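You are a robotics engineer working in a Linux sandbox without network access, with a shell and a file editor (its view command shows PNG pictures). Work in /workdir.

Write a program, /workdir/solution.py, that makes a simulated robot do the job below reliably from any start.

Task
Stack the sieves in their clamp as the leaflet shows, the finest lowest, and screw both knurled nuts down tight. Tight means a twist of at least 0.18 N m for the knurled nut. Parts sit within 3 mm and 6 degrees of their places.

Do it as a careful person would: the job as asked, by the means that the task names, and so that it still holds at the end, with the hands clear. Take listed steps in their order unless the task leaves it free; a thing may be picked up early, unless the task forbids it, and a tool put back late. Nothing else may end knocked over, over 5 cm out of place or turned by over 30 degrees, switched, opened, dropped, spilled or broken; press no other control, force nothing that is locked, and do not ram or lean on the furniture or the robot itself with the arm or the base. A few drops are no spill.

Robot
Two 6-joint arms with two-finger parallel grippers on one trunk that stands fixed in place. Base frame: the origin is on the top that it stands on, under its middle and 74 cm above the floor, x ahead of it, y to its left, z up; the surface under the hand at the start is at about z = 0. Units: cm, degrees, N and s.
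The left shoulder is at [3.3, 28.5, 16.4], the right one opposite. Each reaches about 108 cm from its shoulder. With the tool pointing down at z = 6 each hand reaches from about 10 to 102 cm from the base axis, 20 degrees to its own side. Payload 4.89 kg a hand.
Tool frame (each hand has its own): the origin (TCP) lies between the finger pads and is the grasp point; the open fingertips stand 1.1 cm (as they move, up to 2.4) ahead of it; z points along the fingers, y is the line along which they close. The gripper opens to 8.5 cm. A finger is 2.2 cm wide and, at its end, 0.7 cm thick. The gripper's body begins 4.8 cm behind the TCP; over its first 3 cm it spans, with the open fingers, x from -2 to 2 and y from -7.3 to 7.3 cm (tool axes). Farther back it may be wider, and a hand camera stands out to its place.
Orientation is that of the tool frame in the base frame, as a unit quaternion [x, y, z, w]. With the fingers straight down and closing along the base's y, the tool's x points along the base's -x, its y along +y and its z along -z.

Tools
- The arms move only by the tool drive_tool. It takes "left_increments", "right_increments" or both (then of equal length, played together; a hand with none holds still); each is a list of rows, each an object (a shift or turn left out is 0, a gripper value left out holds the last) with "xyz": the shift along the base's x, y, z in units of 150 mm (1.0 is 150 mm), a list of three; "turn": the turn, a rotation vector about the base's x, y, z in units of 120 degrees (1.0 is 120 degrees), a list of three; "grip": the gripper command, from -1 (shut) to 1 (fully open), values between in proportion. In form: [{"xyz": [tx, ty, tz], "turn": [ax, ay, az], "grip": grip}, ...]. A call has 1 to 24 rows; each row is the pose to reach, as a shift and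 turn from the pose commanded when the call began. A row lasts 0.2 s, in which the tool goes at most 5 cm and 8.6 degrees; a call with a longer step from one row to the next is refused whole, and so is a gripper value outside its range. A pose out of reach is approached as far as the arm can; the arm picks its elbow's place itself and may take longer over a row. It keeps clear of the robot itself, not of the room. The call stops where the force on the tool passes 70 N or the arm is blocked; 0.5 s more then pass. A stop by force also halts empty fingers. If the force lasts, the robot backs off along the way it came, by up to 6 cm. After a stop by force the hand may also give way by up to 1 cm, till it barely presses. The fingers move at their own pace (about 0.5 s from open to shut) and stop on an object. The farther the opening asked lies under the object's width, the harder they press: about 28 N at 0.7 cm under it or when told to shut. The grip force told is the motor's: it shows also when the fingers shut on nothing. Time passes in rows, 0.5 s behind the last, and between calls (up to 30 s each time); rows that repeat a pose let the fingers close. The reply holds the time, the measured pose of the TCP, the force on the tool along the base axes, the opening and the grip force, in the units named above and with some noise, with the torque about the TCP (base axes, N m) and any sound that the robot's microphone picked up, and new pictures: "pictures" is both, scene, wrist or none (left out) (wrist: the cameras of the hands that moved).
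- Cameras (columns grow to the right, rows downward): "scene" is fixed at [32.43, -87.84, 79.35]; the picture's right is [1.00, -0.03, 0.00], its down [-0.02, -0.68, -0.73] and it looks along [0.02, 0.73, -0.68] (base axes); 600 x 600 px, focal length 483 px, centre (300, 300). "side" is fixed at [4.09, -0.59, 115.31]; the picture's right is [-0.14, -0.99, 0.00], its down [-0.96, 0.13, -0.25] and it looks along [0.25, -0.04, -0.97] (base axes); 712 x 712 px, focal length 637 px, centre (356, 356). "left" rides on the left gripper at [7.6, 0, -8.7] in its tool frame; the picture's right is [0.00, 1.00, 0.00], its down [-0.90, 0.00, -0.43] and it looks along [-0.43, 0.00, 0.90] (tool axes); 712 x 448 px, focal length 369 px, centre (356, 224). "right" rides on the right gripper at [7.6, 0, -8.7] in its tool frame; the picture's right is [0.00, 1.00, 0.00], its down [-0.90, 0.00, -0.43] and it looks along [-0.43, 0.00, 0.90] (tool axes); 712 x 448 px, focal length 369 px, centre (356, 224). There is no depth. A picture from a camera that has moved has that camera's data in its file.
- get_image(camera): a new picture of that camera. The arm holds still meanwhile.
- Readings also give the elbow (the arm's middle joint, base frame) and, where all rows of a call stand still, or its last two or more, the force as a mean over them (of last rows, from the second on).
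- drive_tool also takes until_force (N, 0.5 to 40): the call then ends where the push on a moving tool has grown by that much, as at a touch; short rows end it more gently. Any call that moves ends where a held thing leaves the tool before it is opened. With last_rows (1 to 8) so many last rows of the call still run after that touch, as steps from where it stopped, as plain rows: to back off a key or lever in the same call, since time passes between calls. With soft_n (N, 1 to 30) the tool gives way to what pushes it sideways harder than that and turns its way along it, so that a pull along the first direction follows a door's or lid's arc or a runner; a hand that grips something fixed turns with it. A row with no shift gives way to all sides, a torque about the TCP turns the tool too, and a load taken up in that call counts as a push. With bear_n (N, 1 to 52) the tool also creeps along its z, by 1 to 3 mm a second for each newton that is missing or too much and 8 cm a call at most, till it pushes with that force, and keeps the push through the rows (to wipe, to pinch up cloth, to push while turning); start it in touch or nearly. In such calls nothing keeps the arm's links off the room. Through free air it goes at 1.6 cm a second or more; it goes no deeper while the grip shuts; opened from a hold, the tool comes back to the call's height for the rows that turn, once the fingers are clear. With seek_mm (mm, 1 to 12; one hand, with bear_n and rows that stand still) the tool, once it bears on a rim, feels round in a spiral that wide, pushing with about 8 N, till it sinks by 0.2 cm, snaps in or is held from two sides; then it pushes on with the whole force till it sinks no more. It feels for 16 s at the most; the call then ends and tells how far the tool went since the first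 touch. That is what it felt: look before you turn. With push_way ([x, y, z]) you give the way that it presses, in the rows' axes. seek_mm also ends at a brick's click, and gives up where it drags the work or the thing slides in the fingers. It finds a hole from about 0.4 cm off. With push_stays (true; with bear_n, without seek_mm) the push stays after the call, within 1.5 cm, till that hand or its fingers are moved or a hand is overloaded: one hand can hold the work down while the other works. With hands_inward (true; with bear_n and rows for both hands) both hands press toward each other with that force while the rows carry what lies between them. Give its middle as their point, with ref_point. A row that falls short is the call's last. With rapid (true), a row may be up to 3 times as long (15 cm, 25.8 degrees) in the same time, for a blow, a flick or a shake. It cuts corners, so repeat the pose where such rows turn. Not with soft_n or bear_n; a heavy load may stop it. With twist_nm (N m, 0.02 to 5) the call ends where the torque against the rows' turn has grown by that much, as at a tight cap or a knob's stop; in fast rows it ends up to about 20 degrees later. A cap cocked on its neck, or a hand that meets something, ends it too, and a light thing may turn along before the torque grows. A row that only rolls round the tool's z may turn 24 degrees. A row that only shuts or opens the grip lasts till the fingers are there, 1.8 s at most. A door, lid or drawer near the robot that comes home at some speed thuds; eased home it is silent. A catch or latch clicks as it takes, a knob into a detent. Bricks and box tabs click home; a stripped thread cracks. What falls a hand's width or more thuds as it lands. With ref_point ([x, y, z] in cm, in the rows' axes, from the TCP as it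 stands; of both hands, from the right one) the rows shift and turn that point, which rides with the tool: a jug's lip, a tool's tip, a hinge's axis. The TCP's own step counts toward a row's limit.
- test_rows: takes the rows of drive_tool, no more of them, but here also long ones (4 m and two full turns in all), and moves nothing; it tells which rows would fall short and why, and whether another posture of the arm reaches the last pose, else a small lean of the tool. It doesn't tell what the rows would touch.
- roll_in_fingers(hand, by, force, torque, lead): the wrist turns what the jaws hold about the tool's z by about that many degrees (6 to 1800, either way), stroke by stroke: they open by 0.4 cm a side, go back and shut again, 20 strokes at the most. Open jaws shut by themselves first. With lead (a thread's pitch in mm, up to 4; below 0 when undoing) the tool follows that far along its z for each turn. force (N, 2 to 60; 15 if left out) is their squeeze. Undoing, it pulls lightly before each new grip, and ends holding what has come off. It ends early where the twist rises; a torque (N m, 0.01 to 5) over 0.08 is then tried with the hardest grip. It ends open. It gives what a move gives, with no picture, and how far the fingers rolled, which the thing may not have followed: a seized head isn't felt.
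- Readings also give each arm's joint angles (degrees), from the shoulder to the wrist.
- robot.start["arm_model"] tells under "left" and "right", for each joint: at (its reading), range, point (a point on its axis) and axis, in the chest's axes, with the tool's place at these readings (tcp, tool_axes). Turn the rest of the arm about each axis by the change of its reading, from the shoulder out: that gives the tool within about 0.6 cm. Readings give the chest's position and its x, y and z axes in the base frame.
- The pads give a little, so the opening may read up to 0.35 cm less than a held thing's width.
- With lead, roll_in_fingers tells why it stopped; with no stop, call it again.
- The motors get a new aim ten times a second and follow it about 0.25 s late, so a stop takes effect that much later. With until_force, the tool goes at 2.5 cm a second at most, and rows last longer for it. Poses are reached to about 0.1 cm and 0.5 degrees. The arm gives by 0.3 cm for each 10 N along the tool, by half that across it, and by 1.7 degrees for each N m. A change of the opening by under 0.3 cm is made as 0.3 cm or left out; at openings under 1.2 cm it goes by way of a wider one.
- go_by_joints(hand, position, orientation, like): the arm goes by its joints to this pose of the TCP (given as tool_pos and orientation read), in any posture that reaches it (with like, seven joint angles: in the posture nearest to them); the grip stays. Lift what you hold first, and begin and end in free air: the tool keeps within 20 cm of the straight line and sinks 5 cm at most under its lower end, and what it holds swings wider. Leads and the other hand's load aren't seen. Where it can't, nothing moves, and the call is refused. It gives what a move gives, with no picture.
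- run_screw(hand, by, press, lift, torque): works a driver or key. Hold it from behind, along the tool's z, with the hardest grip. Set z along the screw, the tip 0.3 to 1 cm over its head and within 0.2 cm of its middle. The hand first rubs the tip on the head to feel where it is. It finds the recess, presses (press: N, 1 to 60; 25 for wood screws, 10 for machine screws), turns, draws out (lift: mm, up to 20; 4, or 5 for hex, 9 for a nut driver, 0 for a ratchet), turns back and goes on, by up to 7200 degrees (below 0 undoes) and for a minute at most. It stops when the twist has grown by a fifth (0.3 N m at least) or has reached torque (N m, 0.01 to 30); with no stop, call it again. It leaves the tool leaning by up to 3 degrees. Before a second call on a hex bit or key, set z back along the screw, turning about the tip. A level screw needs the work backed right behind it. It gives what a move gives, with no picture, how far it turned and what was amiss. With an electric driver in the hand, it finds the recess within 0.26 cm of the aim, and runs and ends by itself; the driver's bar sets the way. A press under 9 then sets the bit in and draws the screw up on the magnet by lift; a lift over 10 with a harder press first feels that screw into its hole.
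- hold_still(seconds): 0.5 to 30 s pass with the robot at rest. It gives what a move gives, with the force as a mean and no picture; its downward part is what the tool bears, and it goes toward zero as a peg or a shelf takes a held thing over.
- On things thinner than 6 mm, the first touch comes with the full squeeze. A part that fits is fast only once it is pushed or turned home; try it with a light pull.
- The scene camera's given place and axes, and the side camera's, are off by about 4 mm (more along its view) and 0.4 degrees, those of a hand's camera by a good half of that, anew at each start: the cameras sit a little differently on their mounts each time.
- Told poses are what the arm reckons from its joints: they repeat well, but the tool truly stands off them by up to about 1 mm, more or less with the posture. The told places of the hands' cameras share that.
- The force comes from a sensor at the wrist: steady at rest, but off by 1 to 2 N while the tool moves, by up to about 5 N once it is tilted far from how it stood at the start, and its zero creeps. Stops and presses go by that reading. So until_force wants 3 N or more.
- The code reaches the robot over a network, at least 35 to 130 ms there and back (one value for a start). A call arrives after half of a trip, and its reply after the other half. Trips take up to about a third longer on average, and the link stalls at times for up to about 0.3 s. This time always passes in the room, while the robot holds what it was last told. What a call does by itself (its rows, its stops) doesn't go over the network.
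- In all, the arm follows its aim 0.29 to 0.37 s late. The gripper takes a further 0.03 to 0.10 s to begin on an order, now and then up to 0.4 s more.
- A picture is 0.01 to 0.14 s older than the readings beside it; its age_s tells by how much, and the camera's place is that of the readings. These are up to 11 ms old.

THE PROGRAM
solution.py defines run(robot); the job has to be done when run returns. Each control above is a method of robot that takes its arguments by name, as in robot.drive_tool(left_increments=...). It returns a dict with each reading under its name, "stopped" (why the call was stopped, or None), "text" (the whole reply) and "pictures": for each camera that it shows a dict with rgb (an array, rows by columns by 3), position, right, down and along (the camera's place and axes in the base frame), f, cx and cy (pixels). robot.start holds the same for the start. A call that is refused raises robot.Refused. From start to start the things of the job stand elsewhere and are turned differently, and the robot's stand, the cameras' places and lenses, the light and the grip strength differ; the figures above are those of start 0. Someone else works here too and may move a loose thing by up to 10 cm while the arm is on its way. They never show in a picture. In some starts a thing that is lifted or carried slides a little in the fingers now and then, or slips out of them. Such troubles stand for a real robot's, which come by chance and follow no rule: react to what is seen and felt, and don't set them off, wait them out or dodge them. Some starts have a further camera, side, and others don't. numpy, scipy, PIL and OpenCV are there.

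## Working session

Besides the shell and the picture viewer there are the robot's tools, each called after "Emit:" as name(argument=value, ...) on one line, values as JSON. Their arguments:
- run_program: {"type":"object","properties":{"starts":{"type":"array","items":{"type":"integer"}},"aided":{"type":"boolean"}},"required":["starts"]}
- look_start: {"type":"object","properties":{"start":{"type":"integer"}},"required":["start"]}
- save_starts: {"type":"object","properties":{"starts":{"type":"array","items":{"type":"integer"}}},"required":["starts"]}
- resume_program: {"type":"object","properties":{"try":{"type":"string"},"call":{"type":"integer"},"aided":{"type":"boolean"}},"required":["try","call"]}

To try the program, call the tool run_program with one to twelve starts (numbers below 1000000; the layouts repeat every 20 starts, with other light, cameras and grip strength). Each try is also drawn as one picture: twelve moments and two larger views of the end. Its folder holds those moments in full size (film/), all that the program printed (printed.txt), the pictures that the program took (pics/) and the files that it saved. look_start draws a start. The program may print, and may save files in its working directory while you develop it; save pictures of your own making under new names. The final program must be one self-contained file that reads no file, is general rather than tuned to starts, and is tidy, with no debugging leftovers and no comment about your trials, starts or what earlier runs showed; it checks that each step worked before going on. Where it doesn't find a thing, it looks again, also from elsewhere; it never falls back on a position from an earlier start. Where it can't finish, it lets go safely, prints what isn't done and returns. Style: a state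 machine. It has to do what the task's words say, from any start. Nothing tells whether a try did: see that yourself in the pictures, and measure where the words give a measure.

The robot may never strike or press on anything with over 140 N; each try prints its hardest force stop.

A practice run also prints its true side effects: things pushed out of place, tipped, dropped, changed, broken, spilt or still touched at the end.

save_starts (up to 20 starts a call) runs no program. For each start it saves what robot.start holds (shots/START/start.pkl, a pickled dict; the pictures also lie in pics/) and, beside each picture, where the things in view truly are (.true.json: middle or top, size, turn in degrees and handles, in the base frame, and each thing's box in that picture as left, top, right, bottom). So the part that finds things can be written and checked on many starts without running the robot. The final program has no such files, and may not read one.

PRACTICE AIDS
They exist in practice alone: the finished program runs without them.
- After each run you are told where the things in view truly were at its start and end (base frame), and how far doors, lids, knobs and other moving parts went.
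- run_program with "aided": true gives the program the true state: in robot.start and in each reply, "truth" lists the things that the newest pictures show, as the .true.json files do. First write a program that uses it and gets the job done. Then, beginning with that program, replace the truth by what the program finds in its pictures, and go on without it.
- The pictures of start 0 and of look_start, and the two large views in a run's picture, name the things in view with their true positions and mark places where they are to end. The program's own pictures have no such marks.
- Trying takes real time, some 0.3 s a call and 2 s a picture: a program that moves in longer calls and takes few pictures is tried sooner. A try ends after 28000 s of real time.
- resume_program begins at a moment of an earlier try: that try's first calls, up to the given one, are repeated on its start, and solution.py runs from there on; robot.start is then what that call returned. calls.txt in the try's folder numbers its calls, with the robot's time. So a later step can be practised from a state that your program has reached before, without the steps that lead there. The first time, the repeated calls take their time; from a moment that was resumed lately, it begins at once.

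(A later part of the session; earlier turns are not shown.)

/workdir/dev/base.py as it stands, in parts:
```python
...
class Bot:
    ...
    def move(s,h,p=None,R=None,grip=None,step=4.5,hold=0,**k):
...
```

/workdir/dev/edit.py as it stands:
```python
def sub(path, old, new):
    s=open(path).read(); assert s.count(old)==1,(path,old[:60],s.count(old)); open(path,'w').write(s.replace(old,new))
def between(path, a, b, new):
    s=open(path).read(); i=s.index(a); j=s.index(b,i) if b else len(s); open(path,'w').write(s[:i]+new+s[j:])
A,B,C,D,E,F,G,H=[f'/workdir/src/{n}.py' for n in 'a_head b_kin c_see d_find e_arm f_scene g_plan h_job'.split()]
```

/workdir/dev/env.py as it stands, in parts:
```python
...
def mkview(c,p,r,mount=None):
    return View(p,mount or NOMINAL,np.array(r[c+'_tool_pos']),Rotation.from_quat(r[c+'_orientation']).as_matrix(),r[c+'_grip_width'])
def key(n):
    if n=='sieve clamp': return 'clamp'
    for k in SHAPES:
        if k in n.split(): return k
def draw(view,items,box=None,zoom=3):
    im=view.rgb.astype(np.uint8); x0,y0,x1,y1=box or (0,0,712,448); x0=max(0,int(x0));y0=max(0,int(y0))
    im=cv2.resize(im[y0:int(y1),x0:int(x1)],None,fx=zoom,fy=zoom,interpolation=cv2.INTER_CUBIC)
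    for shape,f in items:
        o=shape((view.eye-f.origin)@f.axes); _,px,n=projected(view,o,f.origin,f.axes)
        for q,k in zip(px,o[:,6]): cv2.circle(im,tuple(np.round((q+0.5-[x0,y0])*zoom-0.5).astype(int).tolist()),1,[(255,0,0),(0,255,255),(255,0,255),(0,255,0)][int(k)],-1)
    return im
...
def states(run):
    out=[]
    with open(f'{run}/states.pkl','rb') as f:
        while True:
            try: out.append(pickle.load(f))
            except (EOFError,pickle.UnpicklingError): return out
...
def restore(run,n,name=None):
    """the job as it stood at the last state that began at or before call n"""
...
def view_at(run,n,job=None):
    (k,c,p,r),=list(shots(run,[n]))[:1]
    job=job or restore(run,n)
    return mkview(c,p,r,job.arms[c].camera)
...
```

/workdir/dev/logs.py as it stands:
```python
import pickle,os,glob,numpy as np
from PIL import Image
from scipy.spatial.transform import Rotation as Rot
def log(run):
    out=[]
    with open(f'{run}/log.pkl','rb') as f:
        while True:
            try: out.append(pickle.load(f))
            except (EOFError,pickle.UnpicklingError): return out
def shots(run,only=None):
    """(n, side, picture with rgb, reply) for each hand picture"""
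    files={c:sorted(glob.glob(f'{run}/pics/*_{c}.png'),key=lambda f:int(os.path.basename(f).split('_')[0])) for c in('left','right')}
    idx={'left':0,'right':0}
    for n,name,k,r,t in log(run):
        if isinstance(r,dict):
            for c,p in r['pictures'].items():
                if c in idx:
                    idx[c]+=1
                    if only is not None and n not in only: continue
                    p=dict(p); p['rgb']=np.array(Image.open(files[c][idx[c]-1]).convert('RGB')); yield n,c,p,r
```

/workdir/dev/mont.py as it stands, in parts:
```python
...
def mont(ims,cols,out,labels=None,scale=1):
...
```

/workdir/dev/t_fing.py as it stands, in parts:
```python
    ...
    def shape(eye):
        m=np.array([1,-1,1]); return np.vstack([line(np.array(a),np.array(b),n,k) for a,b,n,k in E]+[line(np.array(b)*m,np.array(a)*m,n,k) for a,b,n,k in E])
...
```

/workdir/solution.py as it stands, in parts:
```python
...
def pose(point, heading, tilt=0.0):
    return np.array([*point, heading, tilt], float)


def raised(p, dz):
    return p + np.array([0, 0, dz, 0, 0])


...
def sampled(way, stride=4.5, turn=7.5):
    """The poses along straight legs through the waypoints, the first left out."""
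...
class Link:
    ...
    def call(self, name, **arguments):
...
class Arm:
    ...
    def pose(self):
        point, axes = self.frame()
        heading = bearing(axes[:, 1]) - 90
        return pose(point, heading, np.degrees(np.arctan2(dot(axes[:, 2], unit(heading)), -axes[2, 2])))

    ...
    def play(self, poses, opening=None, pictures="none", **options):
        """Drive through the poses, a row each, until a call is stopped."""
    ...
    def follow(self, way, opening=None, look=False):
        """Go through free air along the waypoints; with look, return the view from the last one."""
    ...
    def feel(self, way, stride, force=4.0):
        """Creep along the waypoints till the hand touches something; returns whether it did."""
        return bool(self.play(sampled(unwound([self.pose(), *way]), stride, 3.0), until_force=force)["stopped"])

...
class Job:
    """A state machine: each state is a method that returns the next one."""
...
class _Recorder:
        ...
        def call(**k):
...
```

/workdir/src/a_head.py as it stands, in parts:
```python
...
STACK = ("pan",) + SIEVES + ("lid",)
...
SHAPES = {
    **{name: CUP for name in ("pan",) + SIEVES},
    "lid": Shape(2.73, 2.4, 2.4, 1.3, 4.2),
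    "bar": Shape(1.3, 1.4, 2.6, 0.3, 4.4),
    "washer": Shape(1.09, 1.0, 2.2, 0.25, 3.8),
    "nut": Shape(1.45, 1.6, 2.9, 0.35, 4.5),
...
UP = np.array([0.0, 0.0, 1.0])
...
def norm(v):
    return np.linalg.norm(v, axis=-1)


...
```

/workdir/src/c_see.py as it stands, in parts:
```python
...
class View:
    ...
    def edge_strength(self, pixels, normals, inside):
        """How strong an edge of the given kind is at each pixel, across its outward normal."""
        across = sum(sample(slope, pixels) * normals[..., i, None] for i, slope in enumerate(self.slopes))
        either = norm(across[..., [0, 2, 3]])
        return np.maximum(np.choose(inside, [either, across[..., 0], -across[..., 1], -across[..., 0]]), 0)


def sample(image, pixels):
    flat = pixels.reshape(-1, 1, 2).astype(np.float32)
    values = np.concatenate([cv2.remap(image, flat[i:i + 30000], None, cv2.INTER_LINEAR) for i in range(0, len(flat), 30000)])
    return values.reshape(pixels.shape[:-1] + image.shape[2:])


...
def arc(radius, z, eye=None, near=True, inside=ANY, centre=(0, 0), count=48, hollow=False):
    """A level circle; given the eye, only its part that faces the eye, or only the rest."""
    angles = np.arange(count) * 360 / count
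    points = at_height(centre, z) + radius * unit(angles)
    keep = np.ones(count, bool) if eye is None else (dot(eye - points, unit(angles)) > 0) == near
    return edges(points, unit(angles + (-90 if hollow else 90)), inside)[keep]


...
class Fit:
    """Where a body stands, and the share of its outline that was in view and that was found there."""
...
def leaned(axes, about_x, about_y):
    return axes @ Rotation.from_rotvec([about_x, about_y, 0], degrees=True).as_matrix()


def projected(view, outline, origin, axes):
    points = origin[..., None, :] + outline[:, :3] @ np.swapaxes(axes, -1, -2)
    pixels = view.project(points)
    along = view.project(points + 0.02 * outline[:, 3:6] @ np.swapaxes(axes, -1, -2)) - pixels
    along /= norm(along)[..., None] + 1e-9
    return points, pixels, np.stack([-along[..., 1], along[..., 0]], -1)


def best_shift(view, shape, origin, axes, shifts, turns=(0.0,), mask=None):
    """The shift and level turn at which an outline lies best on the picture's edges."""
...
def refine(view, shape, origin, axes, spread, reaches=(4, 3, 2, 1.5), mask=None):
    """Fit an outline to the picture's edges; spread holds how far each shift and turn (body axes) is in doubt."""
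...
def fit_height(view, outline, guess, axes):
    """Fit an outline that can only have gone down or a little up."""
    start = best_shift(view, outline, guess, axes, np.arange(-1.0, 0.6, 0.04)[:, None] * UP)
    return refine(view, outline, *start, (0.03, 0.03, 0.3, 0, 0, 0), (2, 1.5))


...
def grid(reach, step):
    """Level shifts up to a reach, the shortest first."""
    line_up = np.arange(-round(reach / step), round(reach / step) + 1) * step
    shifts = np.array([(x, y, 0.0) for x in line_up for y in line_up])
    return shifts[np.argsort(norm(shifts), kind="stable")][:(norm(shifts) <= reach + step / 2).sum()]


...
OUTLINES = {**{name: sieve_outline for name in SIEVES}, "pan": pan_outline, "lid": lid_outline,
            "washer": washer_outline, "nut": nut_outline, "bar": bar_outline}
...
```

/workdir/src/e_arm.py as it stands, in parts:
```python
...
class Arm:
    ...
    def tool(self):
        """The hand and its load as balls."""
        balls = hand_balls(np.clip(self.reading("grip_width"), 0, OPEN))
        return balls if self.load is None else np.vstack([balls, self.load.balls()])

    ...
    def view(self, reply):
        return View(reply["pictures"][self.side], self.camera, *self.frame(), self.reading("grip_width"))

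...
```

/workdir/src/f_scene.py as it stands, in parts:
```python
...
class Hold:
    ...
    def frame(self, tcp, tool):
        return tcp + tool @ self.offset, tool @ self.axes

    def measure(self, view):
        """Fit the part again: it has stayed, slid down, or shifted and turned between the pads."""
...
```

```bash
cd /workdir && cat > dev/x1.py <<'E'

np.set_printoptions(precision=2,suppress=True,linewidth=200)
def run(robot):
    job=Job(robot); arm=job.arms['left']; link=job.link
    h=arm.pose(); print(h)
    def tr():
        r=link.call('get_image',camera='left') if False else link.call("drive_tool",left_increments=[{'xyz':[0,0,0]}],pictures='wrist')
        T={t['name']:t for t in r['truth']}
        pan=[t for n,t in T.items() if 'pan' in n.split()][0]; cl=T.get('sieve clamp')
        return f"pan-hand {np.array(pan['centre'])-arm.pose()[:3]} pan {np.array(pan['centre'])} clamp {cl and np.array(cl['centre'][:2])}"
    print(tr())
    c=np.array([26.56,0.73])
    for name in ('repeat','soft','bear'):
        for off in ((0.1,0),(-0.07,-0.07),(0,0.18),(0.2,-0.15)):
            p=pose([*(c+off),6.2],h[3],h[4])
            arm.follow([raised(arm.pose(),max(0,6.2-arm.pose()[2])),p])
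            out=[]
            if name=='repeat':
                for i in range(6):
                    here=arm.pose(); arm.feel([pose([*here[:2],4.3],h[3],h[4])],0.15,4.0)
                    out.append(arm.pose()[:3]-[*c,4.87])
                    if out[-1][2]<0.15: break
            elif name=='soft':
                arm.feel([pose([*p[:2],4.3],h[3],h[4])],0.15,4.0); out.append(arm.pose()[:3]-[*c,4.87])
                here=arm.pose()
                try: r=arm.play(sampled([here,pose([*here[:2],4.5],h[3],h[4])],0.08,3),until_force=6.0,soft_n=1.0); out.append(arm.pose()-[*c,4.87,h[3],h[4]])
                except Setback as e: print(e)
            else:
                arm.feel([pose([*p[:2],4.3],h[3],h[4])],0.15,4.0); out.append(arm.pose()[:3]-[*c,4.87])
                try: r=link.call('drive_tool',left_increments=[{'xyz':[0,0,0]}]*10,bear_n=5.0,soft_n=1.0); out.append(arm.pose()-[*c,4.87,h[3],h[4]])
                except Setback as e: print(e)
            print(name,off,*out); print('     ',tr())
E
cat src/*.py dev/x1.py > solution.py
```

```text
(no output)
```

Emit:
resume_program(try="014_start41", call=27, aided=true)

```text
start 41: the program ran to its end; ended at 135 s after 58 calls; force stops 0; side effects: sieve pan is still touched; picture: runs/015_start41/film.png
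truly, at the start (base frame, cm): sieve clamp middle [26.7, 0.6, 11.9], turned -107.0 degrees; collecting pan middle [21.0, 15.9, 1.3], turned -81.0 degrees; purple sieve middle [37.1, -26.2, 1.3], turned -101.0 degrees; blue sieve middle [39.0, 37.0, 1.3], turned -108.0 degrees; teal sieve middle [14.1, -24.4, 1.3], turned -125.0 degrees; green sieve middle [24.2, 25.4, 1.3], turned -94.0 degrees; yellow sieve middle [27.0, -16.0, 1.3], turned -80.0 degrees; orange sieve middle [34.1, 23.2, 1.3], turned -83.0 degrees; red sieve middle [28.8, -26.3, 1.3], turned -81.0 degrees; sieve lid middle [15.4, 27.1, 1.2], turned -56.0 degrees; clamp bar middle [41.7, 12.1, 0.7], turned -84.0 degrees; thick washer middle [27.7, 17.8, 0.5], turned -87.0 degrees; thick washer middle [38.7, -12.4, 0.5], turned -70.0 degrees; knurled nut middle [40.9, -18.9, 0.8], turned 156.0 degrees; knurled nut middle [47.7, -17.8, 0.8], turned 170.0 degrees; leaflet middle [59.4, 7.9, 13.3], turned -79.0 degrees
truly, at the end (base frame, cm): sieve clamp middle [26.7, 0.6, 11.9], turned -107.0 degrees; collecting pan middle [26.7, 0.5, 3.6], turned -140.0 degrees; purple sieve middle [37.1, -26.2, 1.3], turned -101.0 degrees; blue sieve middle [39.0, 37.0, 1.3], turned -108.0 degrees; teal sieve middle [14.1, -24.4, 1.3], turned -125.0 degrees; green sieve middle [24.2, 25.4, 1.3], turned -94.0 degrees; yellow sieve middle [27.0, -16.0, 1.3], turned -80.0 degrees; orange sieve middle [34.1, 23.2, 1.3], turned -83.0 degrees; red sieve middle [28.8, -26.3, 1.3], turned -81.0 degrees; sieve lid middle [15.4, 27.1, 1.2], turned -56.0 degrees; clamp bar middle [41.7, 12.1, 0.7], turned -84.0 degrees; thick washer middle [27.7, 17.8, 0.5], turned -87.0 degrees; thick washer middle [38.7, -12.4,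 0.5], turned -70.0 degrees; knurled nut middle [40.9, -18.9, 0.8], turned 156.0 degrees; knurled nut middle [47.7, -17.8, 0.8], turned 170.0 degrees; leaflet middle [59.4, 7.9, 13.3], turned -79.0 degrees
[ 26.57   0.57   6.87 -51.69   0.36]
pan-hand [ 0.13 -0.17 -1.66] pan [26.7  0.4  5.2] clamp [26.7  0.6]
repeat (0.1, 0) [ 0.11 -0.01  0.46] [ 0.06 -0.02  0.41] [ 0.06 -0.02  0.38] [ 0.07 -0.02  0.02]
      pan-hand [ 0.07 -0.11 -1.69] pan [26.7  0.6  3.2] clamp [26.7  0.6]
repeat (-0.07, -0.07) [-0.04 -0.01  0.03]
      pan-hand [ 0.08 -0.12 -1.7 ] pan [26.6  0.6  3.2] clamp [26.7  0.6]
repeat (0, 0.18) [0.01 0.11 0.52] [0.04 0.08 0.48] [0.06 0.06 0.44] [0.07 0.09 0.46] [0.07 0.09 0.46] [0.06 0.09 0.46]
      pan-hand [ 0.09 -0.14 -1.66] pan [26.7  0.7  3.7] clamp [26.7  0.6]
repeat (0.2, -0.15) [ 0.16 -0.08  0.51] [ 0.15 -0.09  0.5 ] [ 0.13 -0.08  0.48] [ 0.13 -0.08  0.48] [ 0.11 -0.08  0.46] [ 0.11 -0.08  0.46]
      pan-hand [ 0.11 -0.15 -1.64] pan [26.8  0.5  3.7] clamp [26.7  0.6]
soft (0.1, 0) [0.11 0.   0.41] [ 0.04  0.    0.01 -0.   -0.06]
      pan-hand [ 0.1  -0.13 -1.69] pan [26.7  0.6  3.2] clamp [26.7  0.6]
soft (-0.07, -0.07) [-0.01 -0.04  0.39] [ 0.01 -0.06  0.02 -0.   -0.11]
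      pan-hand [ 0.13 -0.17 -1.69] pan [26.7  0.5  3.2] clamp [26.7  0.6]
soft (0, 0.18) [-0.03  0.14  0.53] [-0.01  0.1   0.48 -0.   -0.11]
      pan-hand [ 0.15 -0.12 -1.65] pan [26.7  0.7  3.7] clamp [26.7  0.6]
soft (0.2, -0.15) [ 0.19 -0.13  0.53] [ 0.21 -0.12  0.53 -0.   -0.11]
      pan-hand [ 0.04 -0.11 -1.6 ] pan [26.8  0.5  3.8] clamp [26.7  0.6]
bear (0.1, 0) [0.1  0.02 0.41] [ 0.08 -0.02  0.02 -0.   -0.06]
      pan-hand [ 0.06 -0.11 -1.69] pan [26.7  0.6  3.2] clamp [26.7  0.6]
bear (-0.07, -0.07) [-0.06 -0.04  0.43] [-0.04 -0.02  0.01 -0.    0.1 ]
      pan-hand [ 0.07 -0.1  -1.67] pan [26.6  0.6  3.2] clamp [26.7  0.6]
bear (0, 0.18) [-0.01  0.08  0.45] [ 0.02  0.02  0.   -0.    0.15]
      pan-hand [ 0.12 -0.14 -1.67] pan [26.7  0.6  3.2] clamp [26.7  0.6]
bear (0.2, -0.15) [ 0.16 -0.16  0.54] [ 0.04 -0.06  0.34 -0.   -0.41]
      pan-hand [ 0.1  -0.18 -1.6 ] pan [26.7  0.5  3.6] clamp [26.7  0.6]
```

```bash
cd /workdir && python - <<'E'
s=open('dev/x1.py').read()
i=s.index("    c=np.array")
s=s[:i]+'''    c=np.array([26.58,0.71])
    for force,rows in ((4.0,20),(5.5,20)):
        for off in ((0.12,0),(0,0.2),(0.18,-0.15),(-0.2,-0.2),(-0.3,0.15),(0.0,-0.4)):
            p=pose([*(c+off),6.2],h[3],h[4])
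            arm.follow([raised(arm.pose(),max(0,6.2-arm.pose()[2])),p])
            out=[]
            arm.feel([pose([*p[:2],4.3],h[3],h[4])],0.15,4.0); out.append(arm.pose()[:3]-[*c,4.87])
            for i in range(2):
                r=link.call('drive_tool',left_increments=[{'xyz':[0,0,0]}]*rows,bear_n=force,soft_n=1.0); out.append(arm.pose()-[*c,4.87,h[3],h[4]])
                if out[-1][2]<0.15: break
            print(force,off,*out,r['left_wrist_force'],r['stopped']); print('     ',tr())
    print(r['text'])
'''
open('dev/x1.py','w').write(s)
E
cat src/*.py dev/x1.py > solution.py
```

```text
(no output)
```

Emit:
resume_program(try="014_start41", call=27, aided=true)

```text
start 41: the program ran to its end; ended at 186 s after 56 calls; force stops 0; side effects: sieve pan is still touched; picture: runs/016_start41/film.png
truly, at the start (base frame, cm): sieve clamp middle [26.7, 0.6, 11.9], turned -107.0 degrees; collecting pan middle [21.0, 15.9, 1.3], turned -81.0 degrees; purple sieve middle [37.1, -26.2, 1.3], turned -101.0 degrees; blue sieve middle [39.0, 37.0, 1.3], turned -108.0 degrees; teal sieve middle [14.1, -24.4, 1.3], turned -125.0 degrees; green sieve middle [24.2, 25.4, 1.3], turned -94.0 degrees; yellow sieve middle [27.0, -16.0, 1.3], turned -80.0 degrees; orange sieve middle [34.1, 23.2, 1.3], turned -83.0 degrees; red sieve middle [28.8, -26.3, 1.3], turned -81.0 degrees; sieve lid middle [15.4, 27.1, 1.2], turned -56.0 degrees; clamp bar middle [41.7, 12.1, 0.7], turned -84.0 degrees; thick washer middle [27.7, 17.8, 0.5], turned -87.0 degrees; thick washer middle [38.7, -12.4, 0.5], turned -70.0 degrees; knurled nut middle [40.9, -18.9, 0.8], turned 156.0 degrees; knurled nut middle [47.7, -17.8, 0.8], turned 170.0 degrees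; leaflet middle [59.4, 7.9, 13.3], turned -79.0 degrees
truly, at the end (base frame, cm): sieve clamp middle [26.7, 0.6, 11.9], turned -107.0 degrees; collecting pan middle [26.6, 0.3, 3.8], turned -140.0 degrees; purple sieve middle [37.1, -26.2, 1.3], turned -101.0 degrees; blue sieve middle [39.0, 37.0, 1.3], turned -108.0 degrees; teal sieve middle [14.1, -24.4, 1.3], turned -125.0 degrees; green sieve middle [24.2, 25.4, 1.3], turned -94.0 degrees; yellow sieve middle [27.0, -16.0, 1.3], turned -80.0 degrees; red sieve middle [28.8, -26.3, 1.3], turned -81.0 degrees; sieve lid middle [15.4, 27.1, 1.2], turned -56.0 degrees; clamp bar middle [41.7, 12.1, 0.7], turned -84.0 degrees; thick washer middle [38.7, -12.4, 0.5], turned -70.0 degrees; knurled nut middle [40.9, -18.9, 0.8], turned 156.0 degrees; knurled nut middle [47.7, -17.8, 0.8], turned 170.0 degrees; leaflet middle [59.4, 7.9, 13.3], turned -79.0 degrees
(-0.2, -0.2) [-0.22 -0.18  0.6 ] [-0.22 -0.19  0.6  -0.15  0.15] [-0.22 -0.2   0.6  -0.    0.25] [-0.4, 0.3, 3.2] None
      pan-hand [ 0.14 -0.11 -1.67] pan [26.5  0.4  3.8] clamp [26.7  0.6]
4.0 (-0.3, 0.15) [-0.26  0.18  0.58] [-0.22  0.16  0.53 -0.1  -0.47] [-0.22  0.18  0.56 -0.1  -0.47] [0.1, -0.4, 3.0] None
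      pan-hand [ 0.05 -0.19 -1.63] pan [26.4  0.7  3.8] clamp [26.7  0.6]
4.0 (0.0, -0.4) [-0.06 -0.37  0.65] [-0.07 -0.36  0.6  -0.11  0.04] [-0.07 -0.36  0.6  -0.11  0.04] [-0.9, 0.8, 3.3] None
      pan-hand [ 0.09 -0.15 -1.67] pan [26.6  0.2  3.8] clamp [26.7  0.6]
5.5 (0.12, 0) [0.06 0.03 0.42] [ 0.03  0.02  0.02 -0.1   0.46] [-0.9, 0.2, 5.6] None
      pan-hand [ 0.08 -0.12 -1.69] pan [26.7  0.6  3.2] clamp [26.7  0.6]
5.5 (0, 0.2) [-0.04  0.27  0.58] [-0.02  0.14  0.45 -0.   -0.61] [-0.02 -0.01 -0.01 -0.    0.35] [-0.5, 0.3, 4.6] None
      pan-hand [ 0.14 -0.2  -1.66] pan [26.7  0.5  3.2] clamp [26.7  0.6]
5.5 (0.18, -0.15) [ 0.21 -0.13  0.57] [ 0.04  0.01 -0.01 -0.   -0.16] [-1.5, -2.5, 3.1] None
      pan-hand [ 0.08 -0.12 -1.66] pan [26.7  0.6  3.2] clamp [26.7  0.6]
5.5 (-0.2, -0.2) [-0.24 -0.15  0.58] [-0.05 -0.02  0.01 -0.1  -0.21] [0.1, -0.8, 0.7] None
      pan-hand [ 0.07 -0.09 -1.68] pan [26.6  0.6  3.2] clamp [26.7  0.6]
5.5 (-0.3, 0.15) [-0.3   0.15  0.59] [-0.27  0.11  0.54 -0.1  -0.31] [-0.24  0.09  0.51 -0.1  -0.31] [0.2, -0.1, 4.7] None
      pan-hand [ 0.06 -0.1  -1.58] pan [26.4  0.7  3.8] clamp [26.7  0.6]
5.5 (0.0, -0.4) [-0.01 -0.38  0.63] [-0.01 -0.33  0.54 -0.11  0.29] [-0.01 -0.3   0.54 -0.11  0.34] [-0.9, -0.2, 3.4] None
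      pan-hand [ 0.03 -0.11 -1.61] pan [26.6  0.3  3.8] clamp [26.7  0.6]
time_s: 185.5
left_tool_pos: [26.57, 0.41, 5.41]
left_orientation: [0.437, 0.9, -0.01, 0.002]
left_wrist_force: [-0.9, -0.2, 3.4]
left_mean force: [-0.34, 0.05, 4.7]
left_moment: [-0.06, 0.0, 0.02]
left_grip_width: 5.61
left_grip_force: 34.1
left_joint angles: [46.3, 10.0, 0.0, 127.2, 137.9, 89.0, -5.4]
left_elbow: [10.61, 36.2, 58.29]
right_tool_pos: [46.02, -55.03, 36.95]
right_orientation: [0.0, 1.0, 0.002, 0.0]
right_wrist_force: [0.3, 0.0, -0.2]
right_mean force: [0.16, 0.13, -0.1]
right_moment: [0.01, 0.07, -0.01]
right_grip_width: 8.51
right_grip_force: 0.1
right_joint angles: [-36.7, -12.4, 0.0, 97.6, 85.1, 89.8, -36.7]
right_elbow: [-0.91, -35.99, 57.9]
left joints allow a turn about the tool's z of: [170.0, -180.0]
chest position: [-0.01, -0.0, 16.39]
chest axes: [[1.0, 0.0, 0.0], [0.0, 1.0, 0.0], [0.0, 0.0, 1.0]]
```

```bash
cd /workdir && grep -n "STACK pan" -A26 runs/014_start53/trace.txt | head -30; grep -n "STACK pan" -A22 runs/014_start51/trace.txt | head -24; cat > dev/t_probe.py <<'E'
from env import *
run=sys.argv[1]; lo,hi=int(sys.argv[2]),int(sys.argv[3]); kind=sys.argv[4]
for n,name,k,r,t in log(run):
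    if lo<=n<=hi and isinstance(r,dict) and name=='drive_tool' and r['pictures']:
        side='left' if 'left_increments' in k else 'right'
        T=[t for t in r['truth'] if key(t['name'])==kind]
        print(n,side,np.array(r[side+'_tool_pos']),r[side+'_grip_width'],r[side+'_grip_force'],[(t['centre'],t['foot_top_z'],t.get('tilt')) for t in T])
E
cd dev; python t_probe.py ../runs/014_start53 26 56 pan
```

```text
11:[23 40s] STACK pan 
12-[24 43s]    measure [ 0.01 -0.    3.01] tilt 0.3 a None
13-[24 43s]    rim [0.03 0.08]
14-[27 48s]    measure [ 0.01 -0.    3.01] tilt 0.3 a None
15-[27 48s]    sink pan 0.36 aim [ 23.88 -10.53] -47.64 stop True
16-[30 54s]    measure [ 0.01 -0.01  3.01] tilt 0.3 a None
17-[30 54s]    sink pan 0.41 aim [ 23.7  -10.53] -47.64 stop True
18-[33 59s]    measure [ 0.01 -0.    3.01] tilt 0.3 a None
19-[33 59s]    sink pan 0.57 aim [ 23.88 -10.71] -47.64 stop True
20-[36 64s]    measure [ 0.01 -0.01  3.01] tilt 0.3 a None
21-[36 64s]    sink pan 0.55 aim [ 23.88 -10.35] -47.64 stop True
22-[39 69s]    measure [0.01 0.   3.01] tilt 0.3 a None
23-[39 69s]    sink pan 0.57 aim [ 24.06 -10.53] -47.64 stop True
24-[42 74s]    measure [ 0.02 -0.    3.01] tilt 0.3 a None
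25-[42 74s]    sink pan 0.57 aim [ 23.7  -10.71] -47.64 stop True
26-[45 79s]    measure [0.37 0.   2.55] tilt -15.1 a None
27-[45 79s]    sink pan 1.68 aim [ 23.7  -10.35] -47.64 stop True
28-[48 84s]    measure [0.58 0.   2.47] tilt -14.6 a None
29-[48 84s]    sink pan 1.66 aim [ 24.06 -10.71] -47.64 stop True
30-[51 88s]    measure [0.58 0.   2.47] tilt -14.6 a None
31-[51 88s]    sink pan 1.40 aim [ 24.06 -10.35] -47.64 stop True
32-[54 92s]    measure [0.6  0.01 2.47] tilt -14.6 a None
33-[54 92s]    sink pan 1.28 aim [ 23.52 -10.53] -47.64 stop True
34-[57 96s]    measure [0.97 0.01 2.26] tilt -13.7 a None
35-[57 96s]    sink pan 1.68 aim [ 23.88 -10.89] -47.64 stop True
36-[60 100s]    measure [0.97 0.01 2.26] tilt -13.7 a None
37-[60 100s]    sink pan 1.41 aim [ 23.88 -10.17] -47.64 stop True
--
67:[106 172s] STACK pan 
68-[107 175s]    measure [-0.01  0.01  3.01] tilt -0.3 a None
11:[23 40s] STACK pan 
12-[24 42s]    measure [0.02 0.01 3.02] tilt -0.1 a None
13-[24 42s]    rim [0.05 0.03]
14-[27 48s]    measure [-0.26 -0.    3.14] tilt -6.0 a None
15-[27 48s]    sink pan 0.57 aim [25.92  1.07] -52.33 stop True
16-[30 53s]    measure [-0.27 -0.01  3.14] tilt -6.0 a None
17-[30 53s]    sink pan 0.31 aim [25.74  1.07] -52.33 stop True
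18-[33 58s]    measure [-0.28 -0.01  3.14] tilt -6.0 a None
19-[33 58s]    sink pan 0.37 aim [25.92  0.89] -52.33 stop True
20-[36 63s]    measure [-0.28 -0.01  3.14] tilt -6.0 a None
21-[36 63s]    sink pan 0.42 aim [25.92  1.25] -52.33 stop True
22-[39 68s]    measure [-0.28 -0.01  3.14] tilt -6.0 a None
23-[39 68s]    sink pan 0.36 aim [26.1   1.07] -52.33 stop True
24-[42 74s]    measure [-0.28 -0.01  3.14] tilt -6.0 a None
25-[42 74s]    sink pan 0.39 aim [25.74  0.89] -52.33 stop True
26-[45 79s]    measure [ 0.46 -0.03  2.5 ] tilt -14.2 a None
27-[45 79s]    sink pan 1.43 aim [25.74  1.25] -52.33 stop True
28-[48 83s]    measure [ 0.37 -0.05  2.84] tilt 2.0 a None
29-[48 83s]    sink pan 1.77 aim [26.1   0.89] -52.33 stop True
30-[51 88s]    measure [ 0.37 -0.05  2.84] tilt 2.0 a None
31-[51 88s]    sink pan 0.81 aim [26.1   1.25] -52.33 stop True
32-[54 93s]    measure [ 1.17 -0.05  2.15] tilt -7.0 a None
33-[54 93s]    sink pan 1.87 aim [25.56  1.07] -52.33 stop True
--
27 left [ 23.84 -10.53   5.27] 5.56 23.1 [([23.9, -10.6, 3.6], [2.1, 5.1], 3)]
30 left [ 23.75 -10.5    5.32] 5.56 23.1 [([23.8, -10.6, 3.6], [2.2, 5.1], 3)]
33 left [ 23.86 -10.74   5.48] 5.56 23.3 [([23.9, -10.8, 3.8], [2.3, 5.3], 3)]
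36 left [ 23.83 -10.31   5.46] 5.56 23.0 [([23.9, -10.4, 3.8], [2.3, 5.2], 3)]
39 left [ 24.08 -10.52   5.48] 5.56 22.9 [([24.2, -10.6, 3.8], [2.3, 5.2], 3)]
42 left [ 23.78 -10.71   5.47] 5.56 23.4 [([23.8, -10.8, 3.8], [2.3, 5.3], 3)]
45 left [ 23.67 -10.37   5.4 ] 5.56 23.1 [([23.7, -10.4, 3.7], [2.3, 5.1], 2)]
48 left [ 24.59 -11.33   5.76] 5.49 21.8 [([24.2, -10.9, 4.2], [1.8, 6.6], 18)]
51 left [ 24.69 -11.3    5.53] 5.49 21.8 [([24.2, -10.8, 4.1], [1.9, 6.4], 14)]
54 left [ 24.52 -11.35   5.4 ] 5.49 22.0 [([24.1, -10.8, 4.0], [1.8, 6.2], 13)]
```

```bash
cd /workdir/dev && cat > t_x.py <<'E'
from env import *
ims=[]
for run,ns in (('../runs/014_start53',(24,42,45)),('../runs/014_start51',(24,27,45))):
    job=restore(run,24); arm=job.move.arm; h=arm.load
    for n in ns:
        v=view_at(run,n,job)
        o,a=h.frame(v.tcp,v.tool)
        f=refine(v,pan_outline,o,a,(0.03,0.03,0,0,0,0),(2,1.5)); print(n,h.found,f.found,f.in_view)
        ims.append(draw(v,[(pan_outline,f)],(216,150,496,430),2))
mont(ims,3,'/workdir/pics/m.png')
E
python t_x.py
```

```text
24 0.7 0.7444444444444445 0.75
42 0.7 0.5393258426966292 0.7416666666666667
45 0.7 0.42696629213483145 0.7416666666666667
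24 0.8241758241758241 0.7555555555555555 0.75
27 0.8241758241758241 0.4111111111111111 0.75
45 0.8241758241758241 0.4888888888888889 0.75
```

View /workdir/pics/m.png

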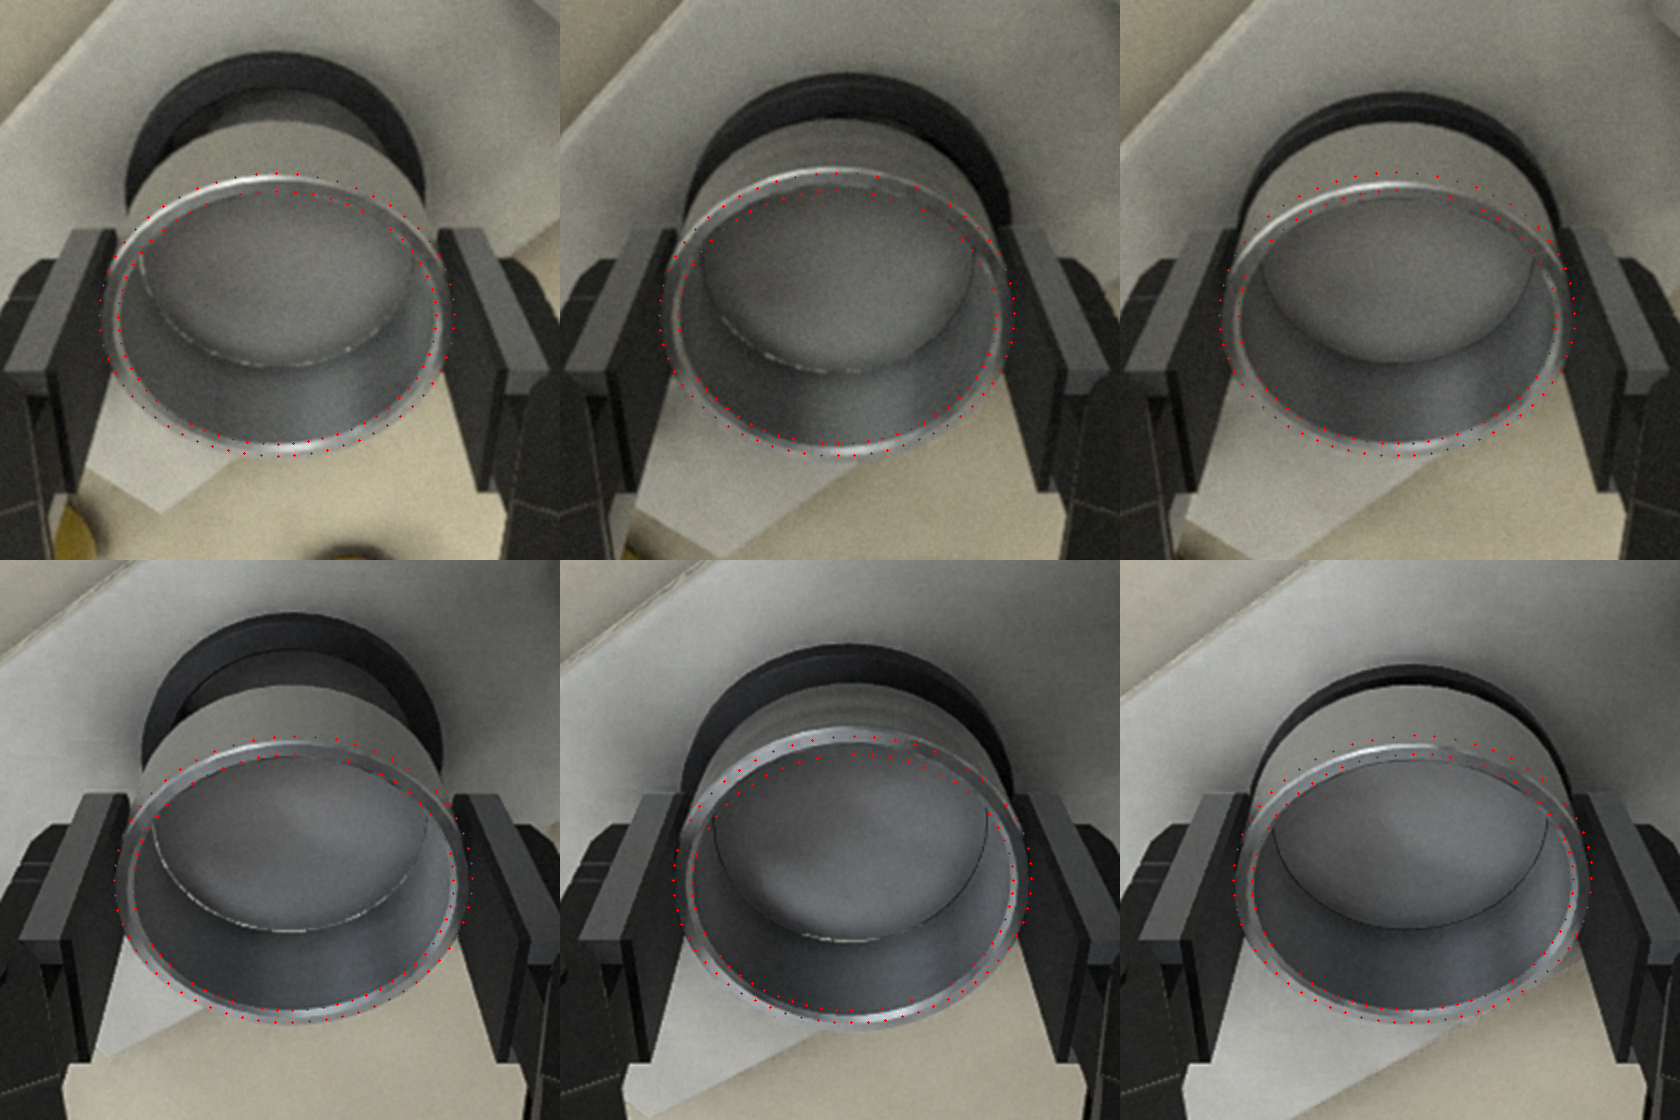

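```bash
cd /workdir/dev && cat t_pan.py | head -40; python - <<'E'
exec(open('edit.py').read())
between(F,"    def measure(self, view):","    def hand_pose",'''    def measure(self, view):
        """Fit the part again: it has stayed, slid down, turned between the pads, or shifted as well."""
        shape, (origin, axes) = SHAPES[self.part.kind], self.frame(view.tcp, view.tool)
        lever = (shape.pinch + shape.height) / 2 * UP

        def outline(eye):
            return OUTLINES[self.part.kind](eye + lever) - np.pad(lever, (0, 4))

        pivot = origin + axes @ lever
        fit = refine(view, outline, pivot, axes, (0.03, 0.03, 0, 0, 0, 0), (2, 1.5))
        rivals = [fit_height(view, outline, pivot, axes)]
        if self.part.kind in STACK + ("bar",):
            rivals += [refine(view, outline, pivot, leaned(axes, 0, pitch), (0.03, 0.03, 0.03, 0, 2, 0)) for pitch in (-6, -3, 3, 6)]
        for rival in sorted(rivals, key=lambda rival: rival.found):
            changed = norm(rival.origin - pivot) > 0.15 or norm(rival.axes[:, 0] - axes[:, 0]) > np.radians(1.8)
            if changed and rival.found > fit.found + 0.05:
                fit = rival
        if fit.found < self.found - 0.25:
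            shifts = grid(1.2, 0.1) @ axes.T[[0, 2, 1]]
            starts = [best_shift(view, outline, pivot, leaned(axes, 0, pitch), shifts) for pitch in (0, -8, 8, -16, 16)]
            rival = max((refine(view, outline, *start, (0.2, 0.05, 0.5, 0, 3, 0)) for start in starts), key=lambda f: f.found)
            if rival.found > max(fit.found + 0.15, self.found - 0.15):
                fit = rival
        self.offset, self.axes = (fit.origin - fit.axes @ lever - view.tcp) @ view.tool, view.tool.T @ fit.axes

''')
E
cat > t_meas.py <<'E'
from env import *
import re
for run in sorted(glob.glob(sys.argv[1])):
    L={x[0]:x[3] for x in log(run)}
    ns=[int(re.match(r'\[(\d+)',l).group(1)) for l in open(run+'/trace.txt') if ' measure ' in l]
    S=states(run); hold=None; last=-1; bad=0; tot=0; E=[]
    pics={n:(c,p,r) for n,c,p,r in shots(run,set(ns))} if 0 else None
    for n,c,p,r in shots(run,set(ns)):
        g=[s for s in S if s[0]<n and s[1] in('grasp','regrasp')][-1]
        if g[0]!=last:
            nx=[s for s in S if s[0]>g[0]][0]; job=restore(run,nx[0],nx[1]); hold=job.arms[c].load; last=g[0]
            if hold is None: continue
        if hold is None: continue
        v=mkview(c,p,r,job.arms[c].camera); hold.measure(v); o,a=hold.frame(v.tcp,v.tool)
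        kind=hold.part.kind; cen=o+a[:,2]*SHAPES[kind].height/2
        T=[t for t in r['truth'] if key(t['name'])==kind and norm(np.array(t['centre'])-cen)<3]
        if not T: continue
        e=cen-T[0]['centre']; tl=np.degrees(np.arccos(min(1,a[2,2]))); tt=T[0].get('tilt') or 0; tot+=1
        if norm(e[:2])>0.3 or abs(e[2])>0.2 or abs(tl-tt)>2.5: bad+=1; print('  ',n,kind,e,'tilt %.1f true %s'%(tl,tt),hold.offset)
    print(run,bad,tot)
E
python t_meas.py '../runs/014_*' 2>&1 | tail -80
```

```text
exec(open('dev/env.py').read())
RUNS=[r for r in sorted(glob.glob('runs/009_*')+glob.glob('runs/011_*')) if os.path.exists(r+'/states.pkl')]
def heldviews(kinds,runs=RUNS):
    for run in runs:
        S=states(run); L={x[0]:x for x in log(run)}
        for i,s in enumerate(S):
            if s[1] in('lower','thread') and STEPS[len(s[2]['placed'])] in kinds:
                job=restore(run,s[0],s[1]); g=[x for x in S[:i] if x[1]=='carry'][-1][0]-1
                for n in [g,s[0]]+[s[0]+1]*(s[1]=='lower'):
                    if n in L and isinstance(L[n][3],dict) and L[n][3]['pictures']: yield run,n,job,view_at(run,n,job),L[n][3]
if __name__=='__main__':
  out=[]
  for kind,top in (('pan',2.6),('lid',1.07)):
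    acc=[]; prof=[]
    for run,n,job,v,r in heldviews([kind]):
        h=job.move.arm.load; o=v.tcp+v.tool@h.offset; ax=v.tool@h.axes
        if abs(h.offset[2]-(2.99 if kind=='pan' else 3.66))>0.05: continue
        A,B=np.meshgrid(np.arange(-4.6,3.3,0.0125),np.arange(-3.3,3.3,0.0125),indexing='ij')
        px=v.project(o+np.dstack([A,B,0*A+top])@ax.T); im=sample(v.balanced.mean(-1),px); g=np.hypot(*np.gradient(cv2.GaussianBlur(im,(0,0),1.0)))
        acc.append(np.dstack([im,g/(g+0.004)]))
    M=np.mean(acc,0); print(kind,len(acc))
    for k in (0,1):
        I=M[...,k]; out.append(((I-I.min())/(I.max()-I.min())*255).astype(np.uint8))
    col=np.gradient(cv2.GaussianBlur(M[...,0],(0,0),1)[:,254:275].mean(1))
    print([(round(-4.6+0.0125*i,2),round(float(col[i]*100),2)) for i in range(1,len(col)-1) if abs(col[i])>abs(col[i-1]) and abs(col[i])>abs(col[i+1]) and abs(col[i])>0.002])
    row=np.gradient(cv2.GaussianBlur(M[...,0],(0,0),1)[358:378].mean(0))
    print([(round(-3.3+0.0125*i,2),round(float(row[i]*100),2)) for i in range(1,len(row)-1) if abs(row[i])>abs(row[i-1]) and abs(row[i])>abs(row[i+1]) and abs(row[i])>0.002])
  Image.fromarray(np.hstack(out)).resize((1584,474)).save('pics/m.png')
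../runs/014_start40 0 103
   462 lid [-0.02  0.03 -0.03] tilt 5.8 true 0 [-0.19  0.    3.69]
../runs/014_start41 1 126
   104 pan [ 0.02  0.01 -0.04] tilt 2.8 true 0 [-0.63  0.01  3.12]
   138 pan [-0.05  0.03 -0.03] tilt 5.2 true 1 [-0.1  -0.02  3.02]
   206 pan [-0.02  0.05 -0.04] tilt 5.8 true 2 [-0.17 -0.    3.01]
   209 pan [-0.08  0.01 -0.02] tilt 6.5 true 2 [-0.17  0.    3.01]
   248 pan [ 0.01 -0.03 -0.11] tilt 6.8 true 2 [-0.17  0.    2.8 ]
   251 pan [ 0.06 -0.04 -0.08] tilt 6.4 true 2 [-0.17  0.    2.8 ]
../runs/014_start48 6 119
../runs/014_start49 0 57
   51 pan [ 0.06 -0.11 -0.22] tilt 2.7 true 1 [ 0.02 -0.02  3.18]
   57 pan [-0.24  0.2  -1.35] tilt 15.7 true 0 [ 0.54 -0.01  4.29]
   60 pan [-0.45  0.51 -1.8 ] tilt 31.2 true 14 [ 0.39 -0.02  4.75]
   63 pan [-0.43  0.49 -1.73] tilt 32.5 true 15 [ 0.39 -0.02  4.75]
   66 pan [-0.48  0.57 -1.92] tilt 33.1 true 16 [ 0.32 -0.02  4.89]
   69 pan [-0.5   0.5  -1.92] tilt 33.0 true 16 [ 0.32 -0.02  4.89]
   72 pan [-0.47  0.48 -1.89] tilt 32.4 true 15 [ 0.32 -0.03  4.89]
   75 pan [-0.49  0.54 -1.88] tilt 32.9 true 16 [ 0.32 -0.03  4.89]
   78 pan [-0.49  0.53 -1.85] tilt 32.1 true 15 [ 0.32 -0.04  4.89]
   81 pan [-0.53  0.49 -1.92] tilt 32.8 true 16 [ 0.32 -0.04  4.89]
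   84 pan [-0.41  0.45 -1.94] tilt 32.0 true 15 [ 0.32 -0.05  4.89]
   87 pan [-0.48  0.52 -1.93] tilt 32.3 true 15 [ 0.32 -0.05  4.89]
   90 pan [-0.55  0.48 -1.88] tilt 33.1 true 16 [ 0.32 -0.04  4.89]
   93 pan [-0.48  0.6  -1.68] tilt 32.8 true 14 [ 0.22 -0.03  5.11]
   358 bar [-0.05  0.04  0.34] tilt 2.2 true 0 [ 0.1  -0.01  2.71]
   360 bar [-0.03  0.12  0.26] tilt 0.1 true 2 [ 0.1  -0.02  2.71]
../runs/014_start51 16 87
   48 pan [ 0.06 -0.07 -0.07] tilt 21.2 true 18 [ 0.17 -0.    3.  ]
   57 pan [ 0.04 -0.13 -0.11] tilt 12.7 true 16 [ 0.29 -0.03  2.87]
   60 pan [-0.04 -0.08 -0.08] tilt 10.9 true 14 [ 0.29 -0.04  2.87]
   63 pan [ 0.27 -0.34 -0.21] tilt 7.3 true 18 [ 0.19 -0.03  2.86]
   66 pan [ 0.42 -0.56 -1.17] tilt 0.8 true 11 [ 0.06 -0.04  3.76]
   69 pan [ 0.38 -0.57 -1.11] tilt 0.4 true 10 [ 0.07 -0.05  3.76]
   72 pan [ 0.07 -0.09 -0.19] tilt 4.6 true 0 [ 0.94 -0.01  2.85]
   75 pan [ 0.05 -0.16 -0.17] tilt 9.8 true 6 [ 0.82 -0.    2.84]
   78 pan [ 0.06 -0.16 -0.27] tilt 12.3 true 4 [ 0.76 -0.01  2.82]
   81 pan [ 0.1  -0.11 -0.33] tilt 6.1 true 3 [ 0.9  -0.01  2.84]
   84 pan [ 0.07 -0.11 -0.32] tilt 7.3 true 4 [ 0.89 -0.01  2.84]
   87 pan [ 0.03 -0.2  -0.27] tilt 6.5 true 3 [ 0.88 -0.02  2.84]
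   90 pan [ 0.06 -0.19 -0.3 ] tilt 6.4 true 3 [ 0.88 -0.02  2.84]
   93 pan [ 0.1  -0.15 -0.24] tilt 6.4 true 2 [ 0.87 -0.02  2.84]
   335 bar [-0.08 -0.04  0.01] tilt 3.7 true 0 [-0.04 -0.    2.64]
   341 bar [-0.01 -0.04 -0.03] tilt 0.3 true 3 [-0.04  0.    2.64]
   358 bar [-0.05 -0.02 -0.04] tilt 2.7 true 0 [0.01 0.01 2.64]
../runs/014_start53 17 85
```

```bash
cd /workdir/dev && cat > t_x.py <<'E'
from env import *
V=[]
for run in sorted(glob.glob('../runs/014_*')+glob.glob('../runs/013_*')):
    S=states(run)
    for s in [s for s in S if s[1]=='stack' and not s[2]['placed']][:2]:
        job=restore(run,s[0],'stack'); h=job.move.arm.load
        for n in (s[0],s[0]+1):
            try: v=view_at(run,n,job)
            except ValueError: continue
            V.append((v,*h.frame(v.tcp,v.tool)))
print(len(V))
for name,r,near in (('floor',2.5,False),('floor2.45',2.45,False),('wall',2.79,True)):
    out=[]
    for z in np.arange(0,1.3,0.1):
        s=[]
        for v,o,a in V:
            ol=arc(r,z,(v.eye-o)@a,near,count=60); _,px,nr=projected(v,ol,o,a); st=v.edge_strength(px,nr,ol[:,6].astype(int)); m=sample(v.open_to_view,px)>0.99
            s.append(np.median(st[m]))
        out.append((round(z,1),round(float(np.median(s)),1),round(float(np.min(s)),1)))
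    print(name,out)
ims=[draw(v,[(lambda e:np.vstack([arc(2.5,0.3,e,False),arc(2.79,0.65,e,True)]),Fit(o,a))],(216,150,496,430),2) for v,o,a in V[:24:4]]
mont(ims,3,'/workdir/pics/m.png')
E
python t_x.py
```

```text
Traceback (most recent call last):
  File "/workdir/dev/t_x.py", line 4, in <module>
    S=states(run)
  File "/workdir/dev/env.py", line 31, in states
    with open(f'{run}/states.pkl','rb') as f:
         ~~~~^^^^^^^^^^^^^^^^^^^^^^^^^^
FileNotFoundError: [Errno 2] No such file or directory: '../runs/013_start0/states.pkl'
```

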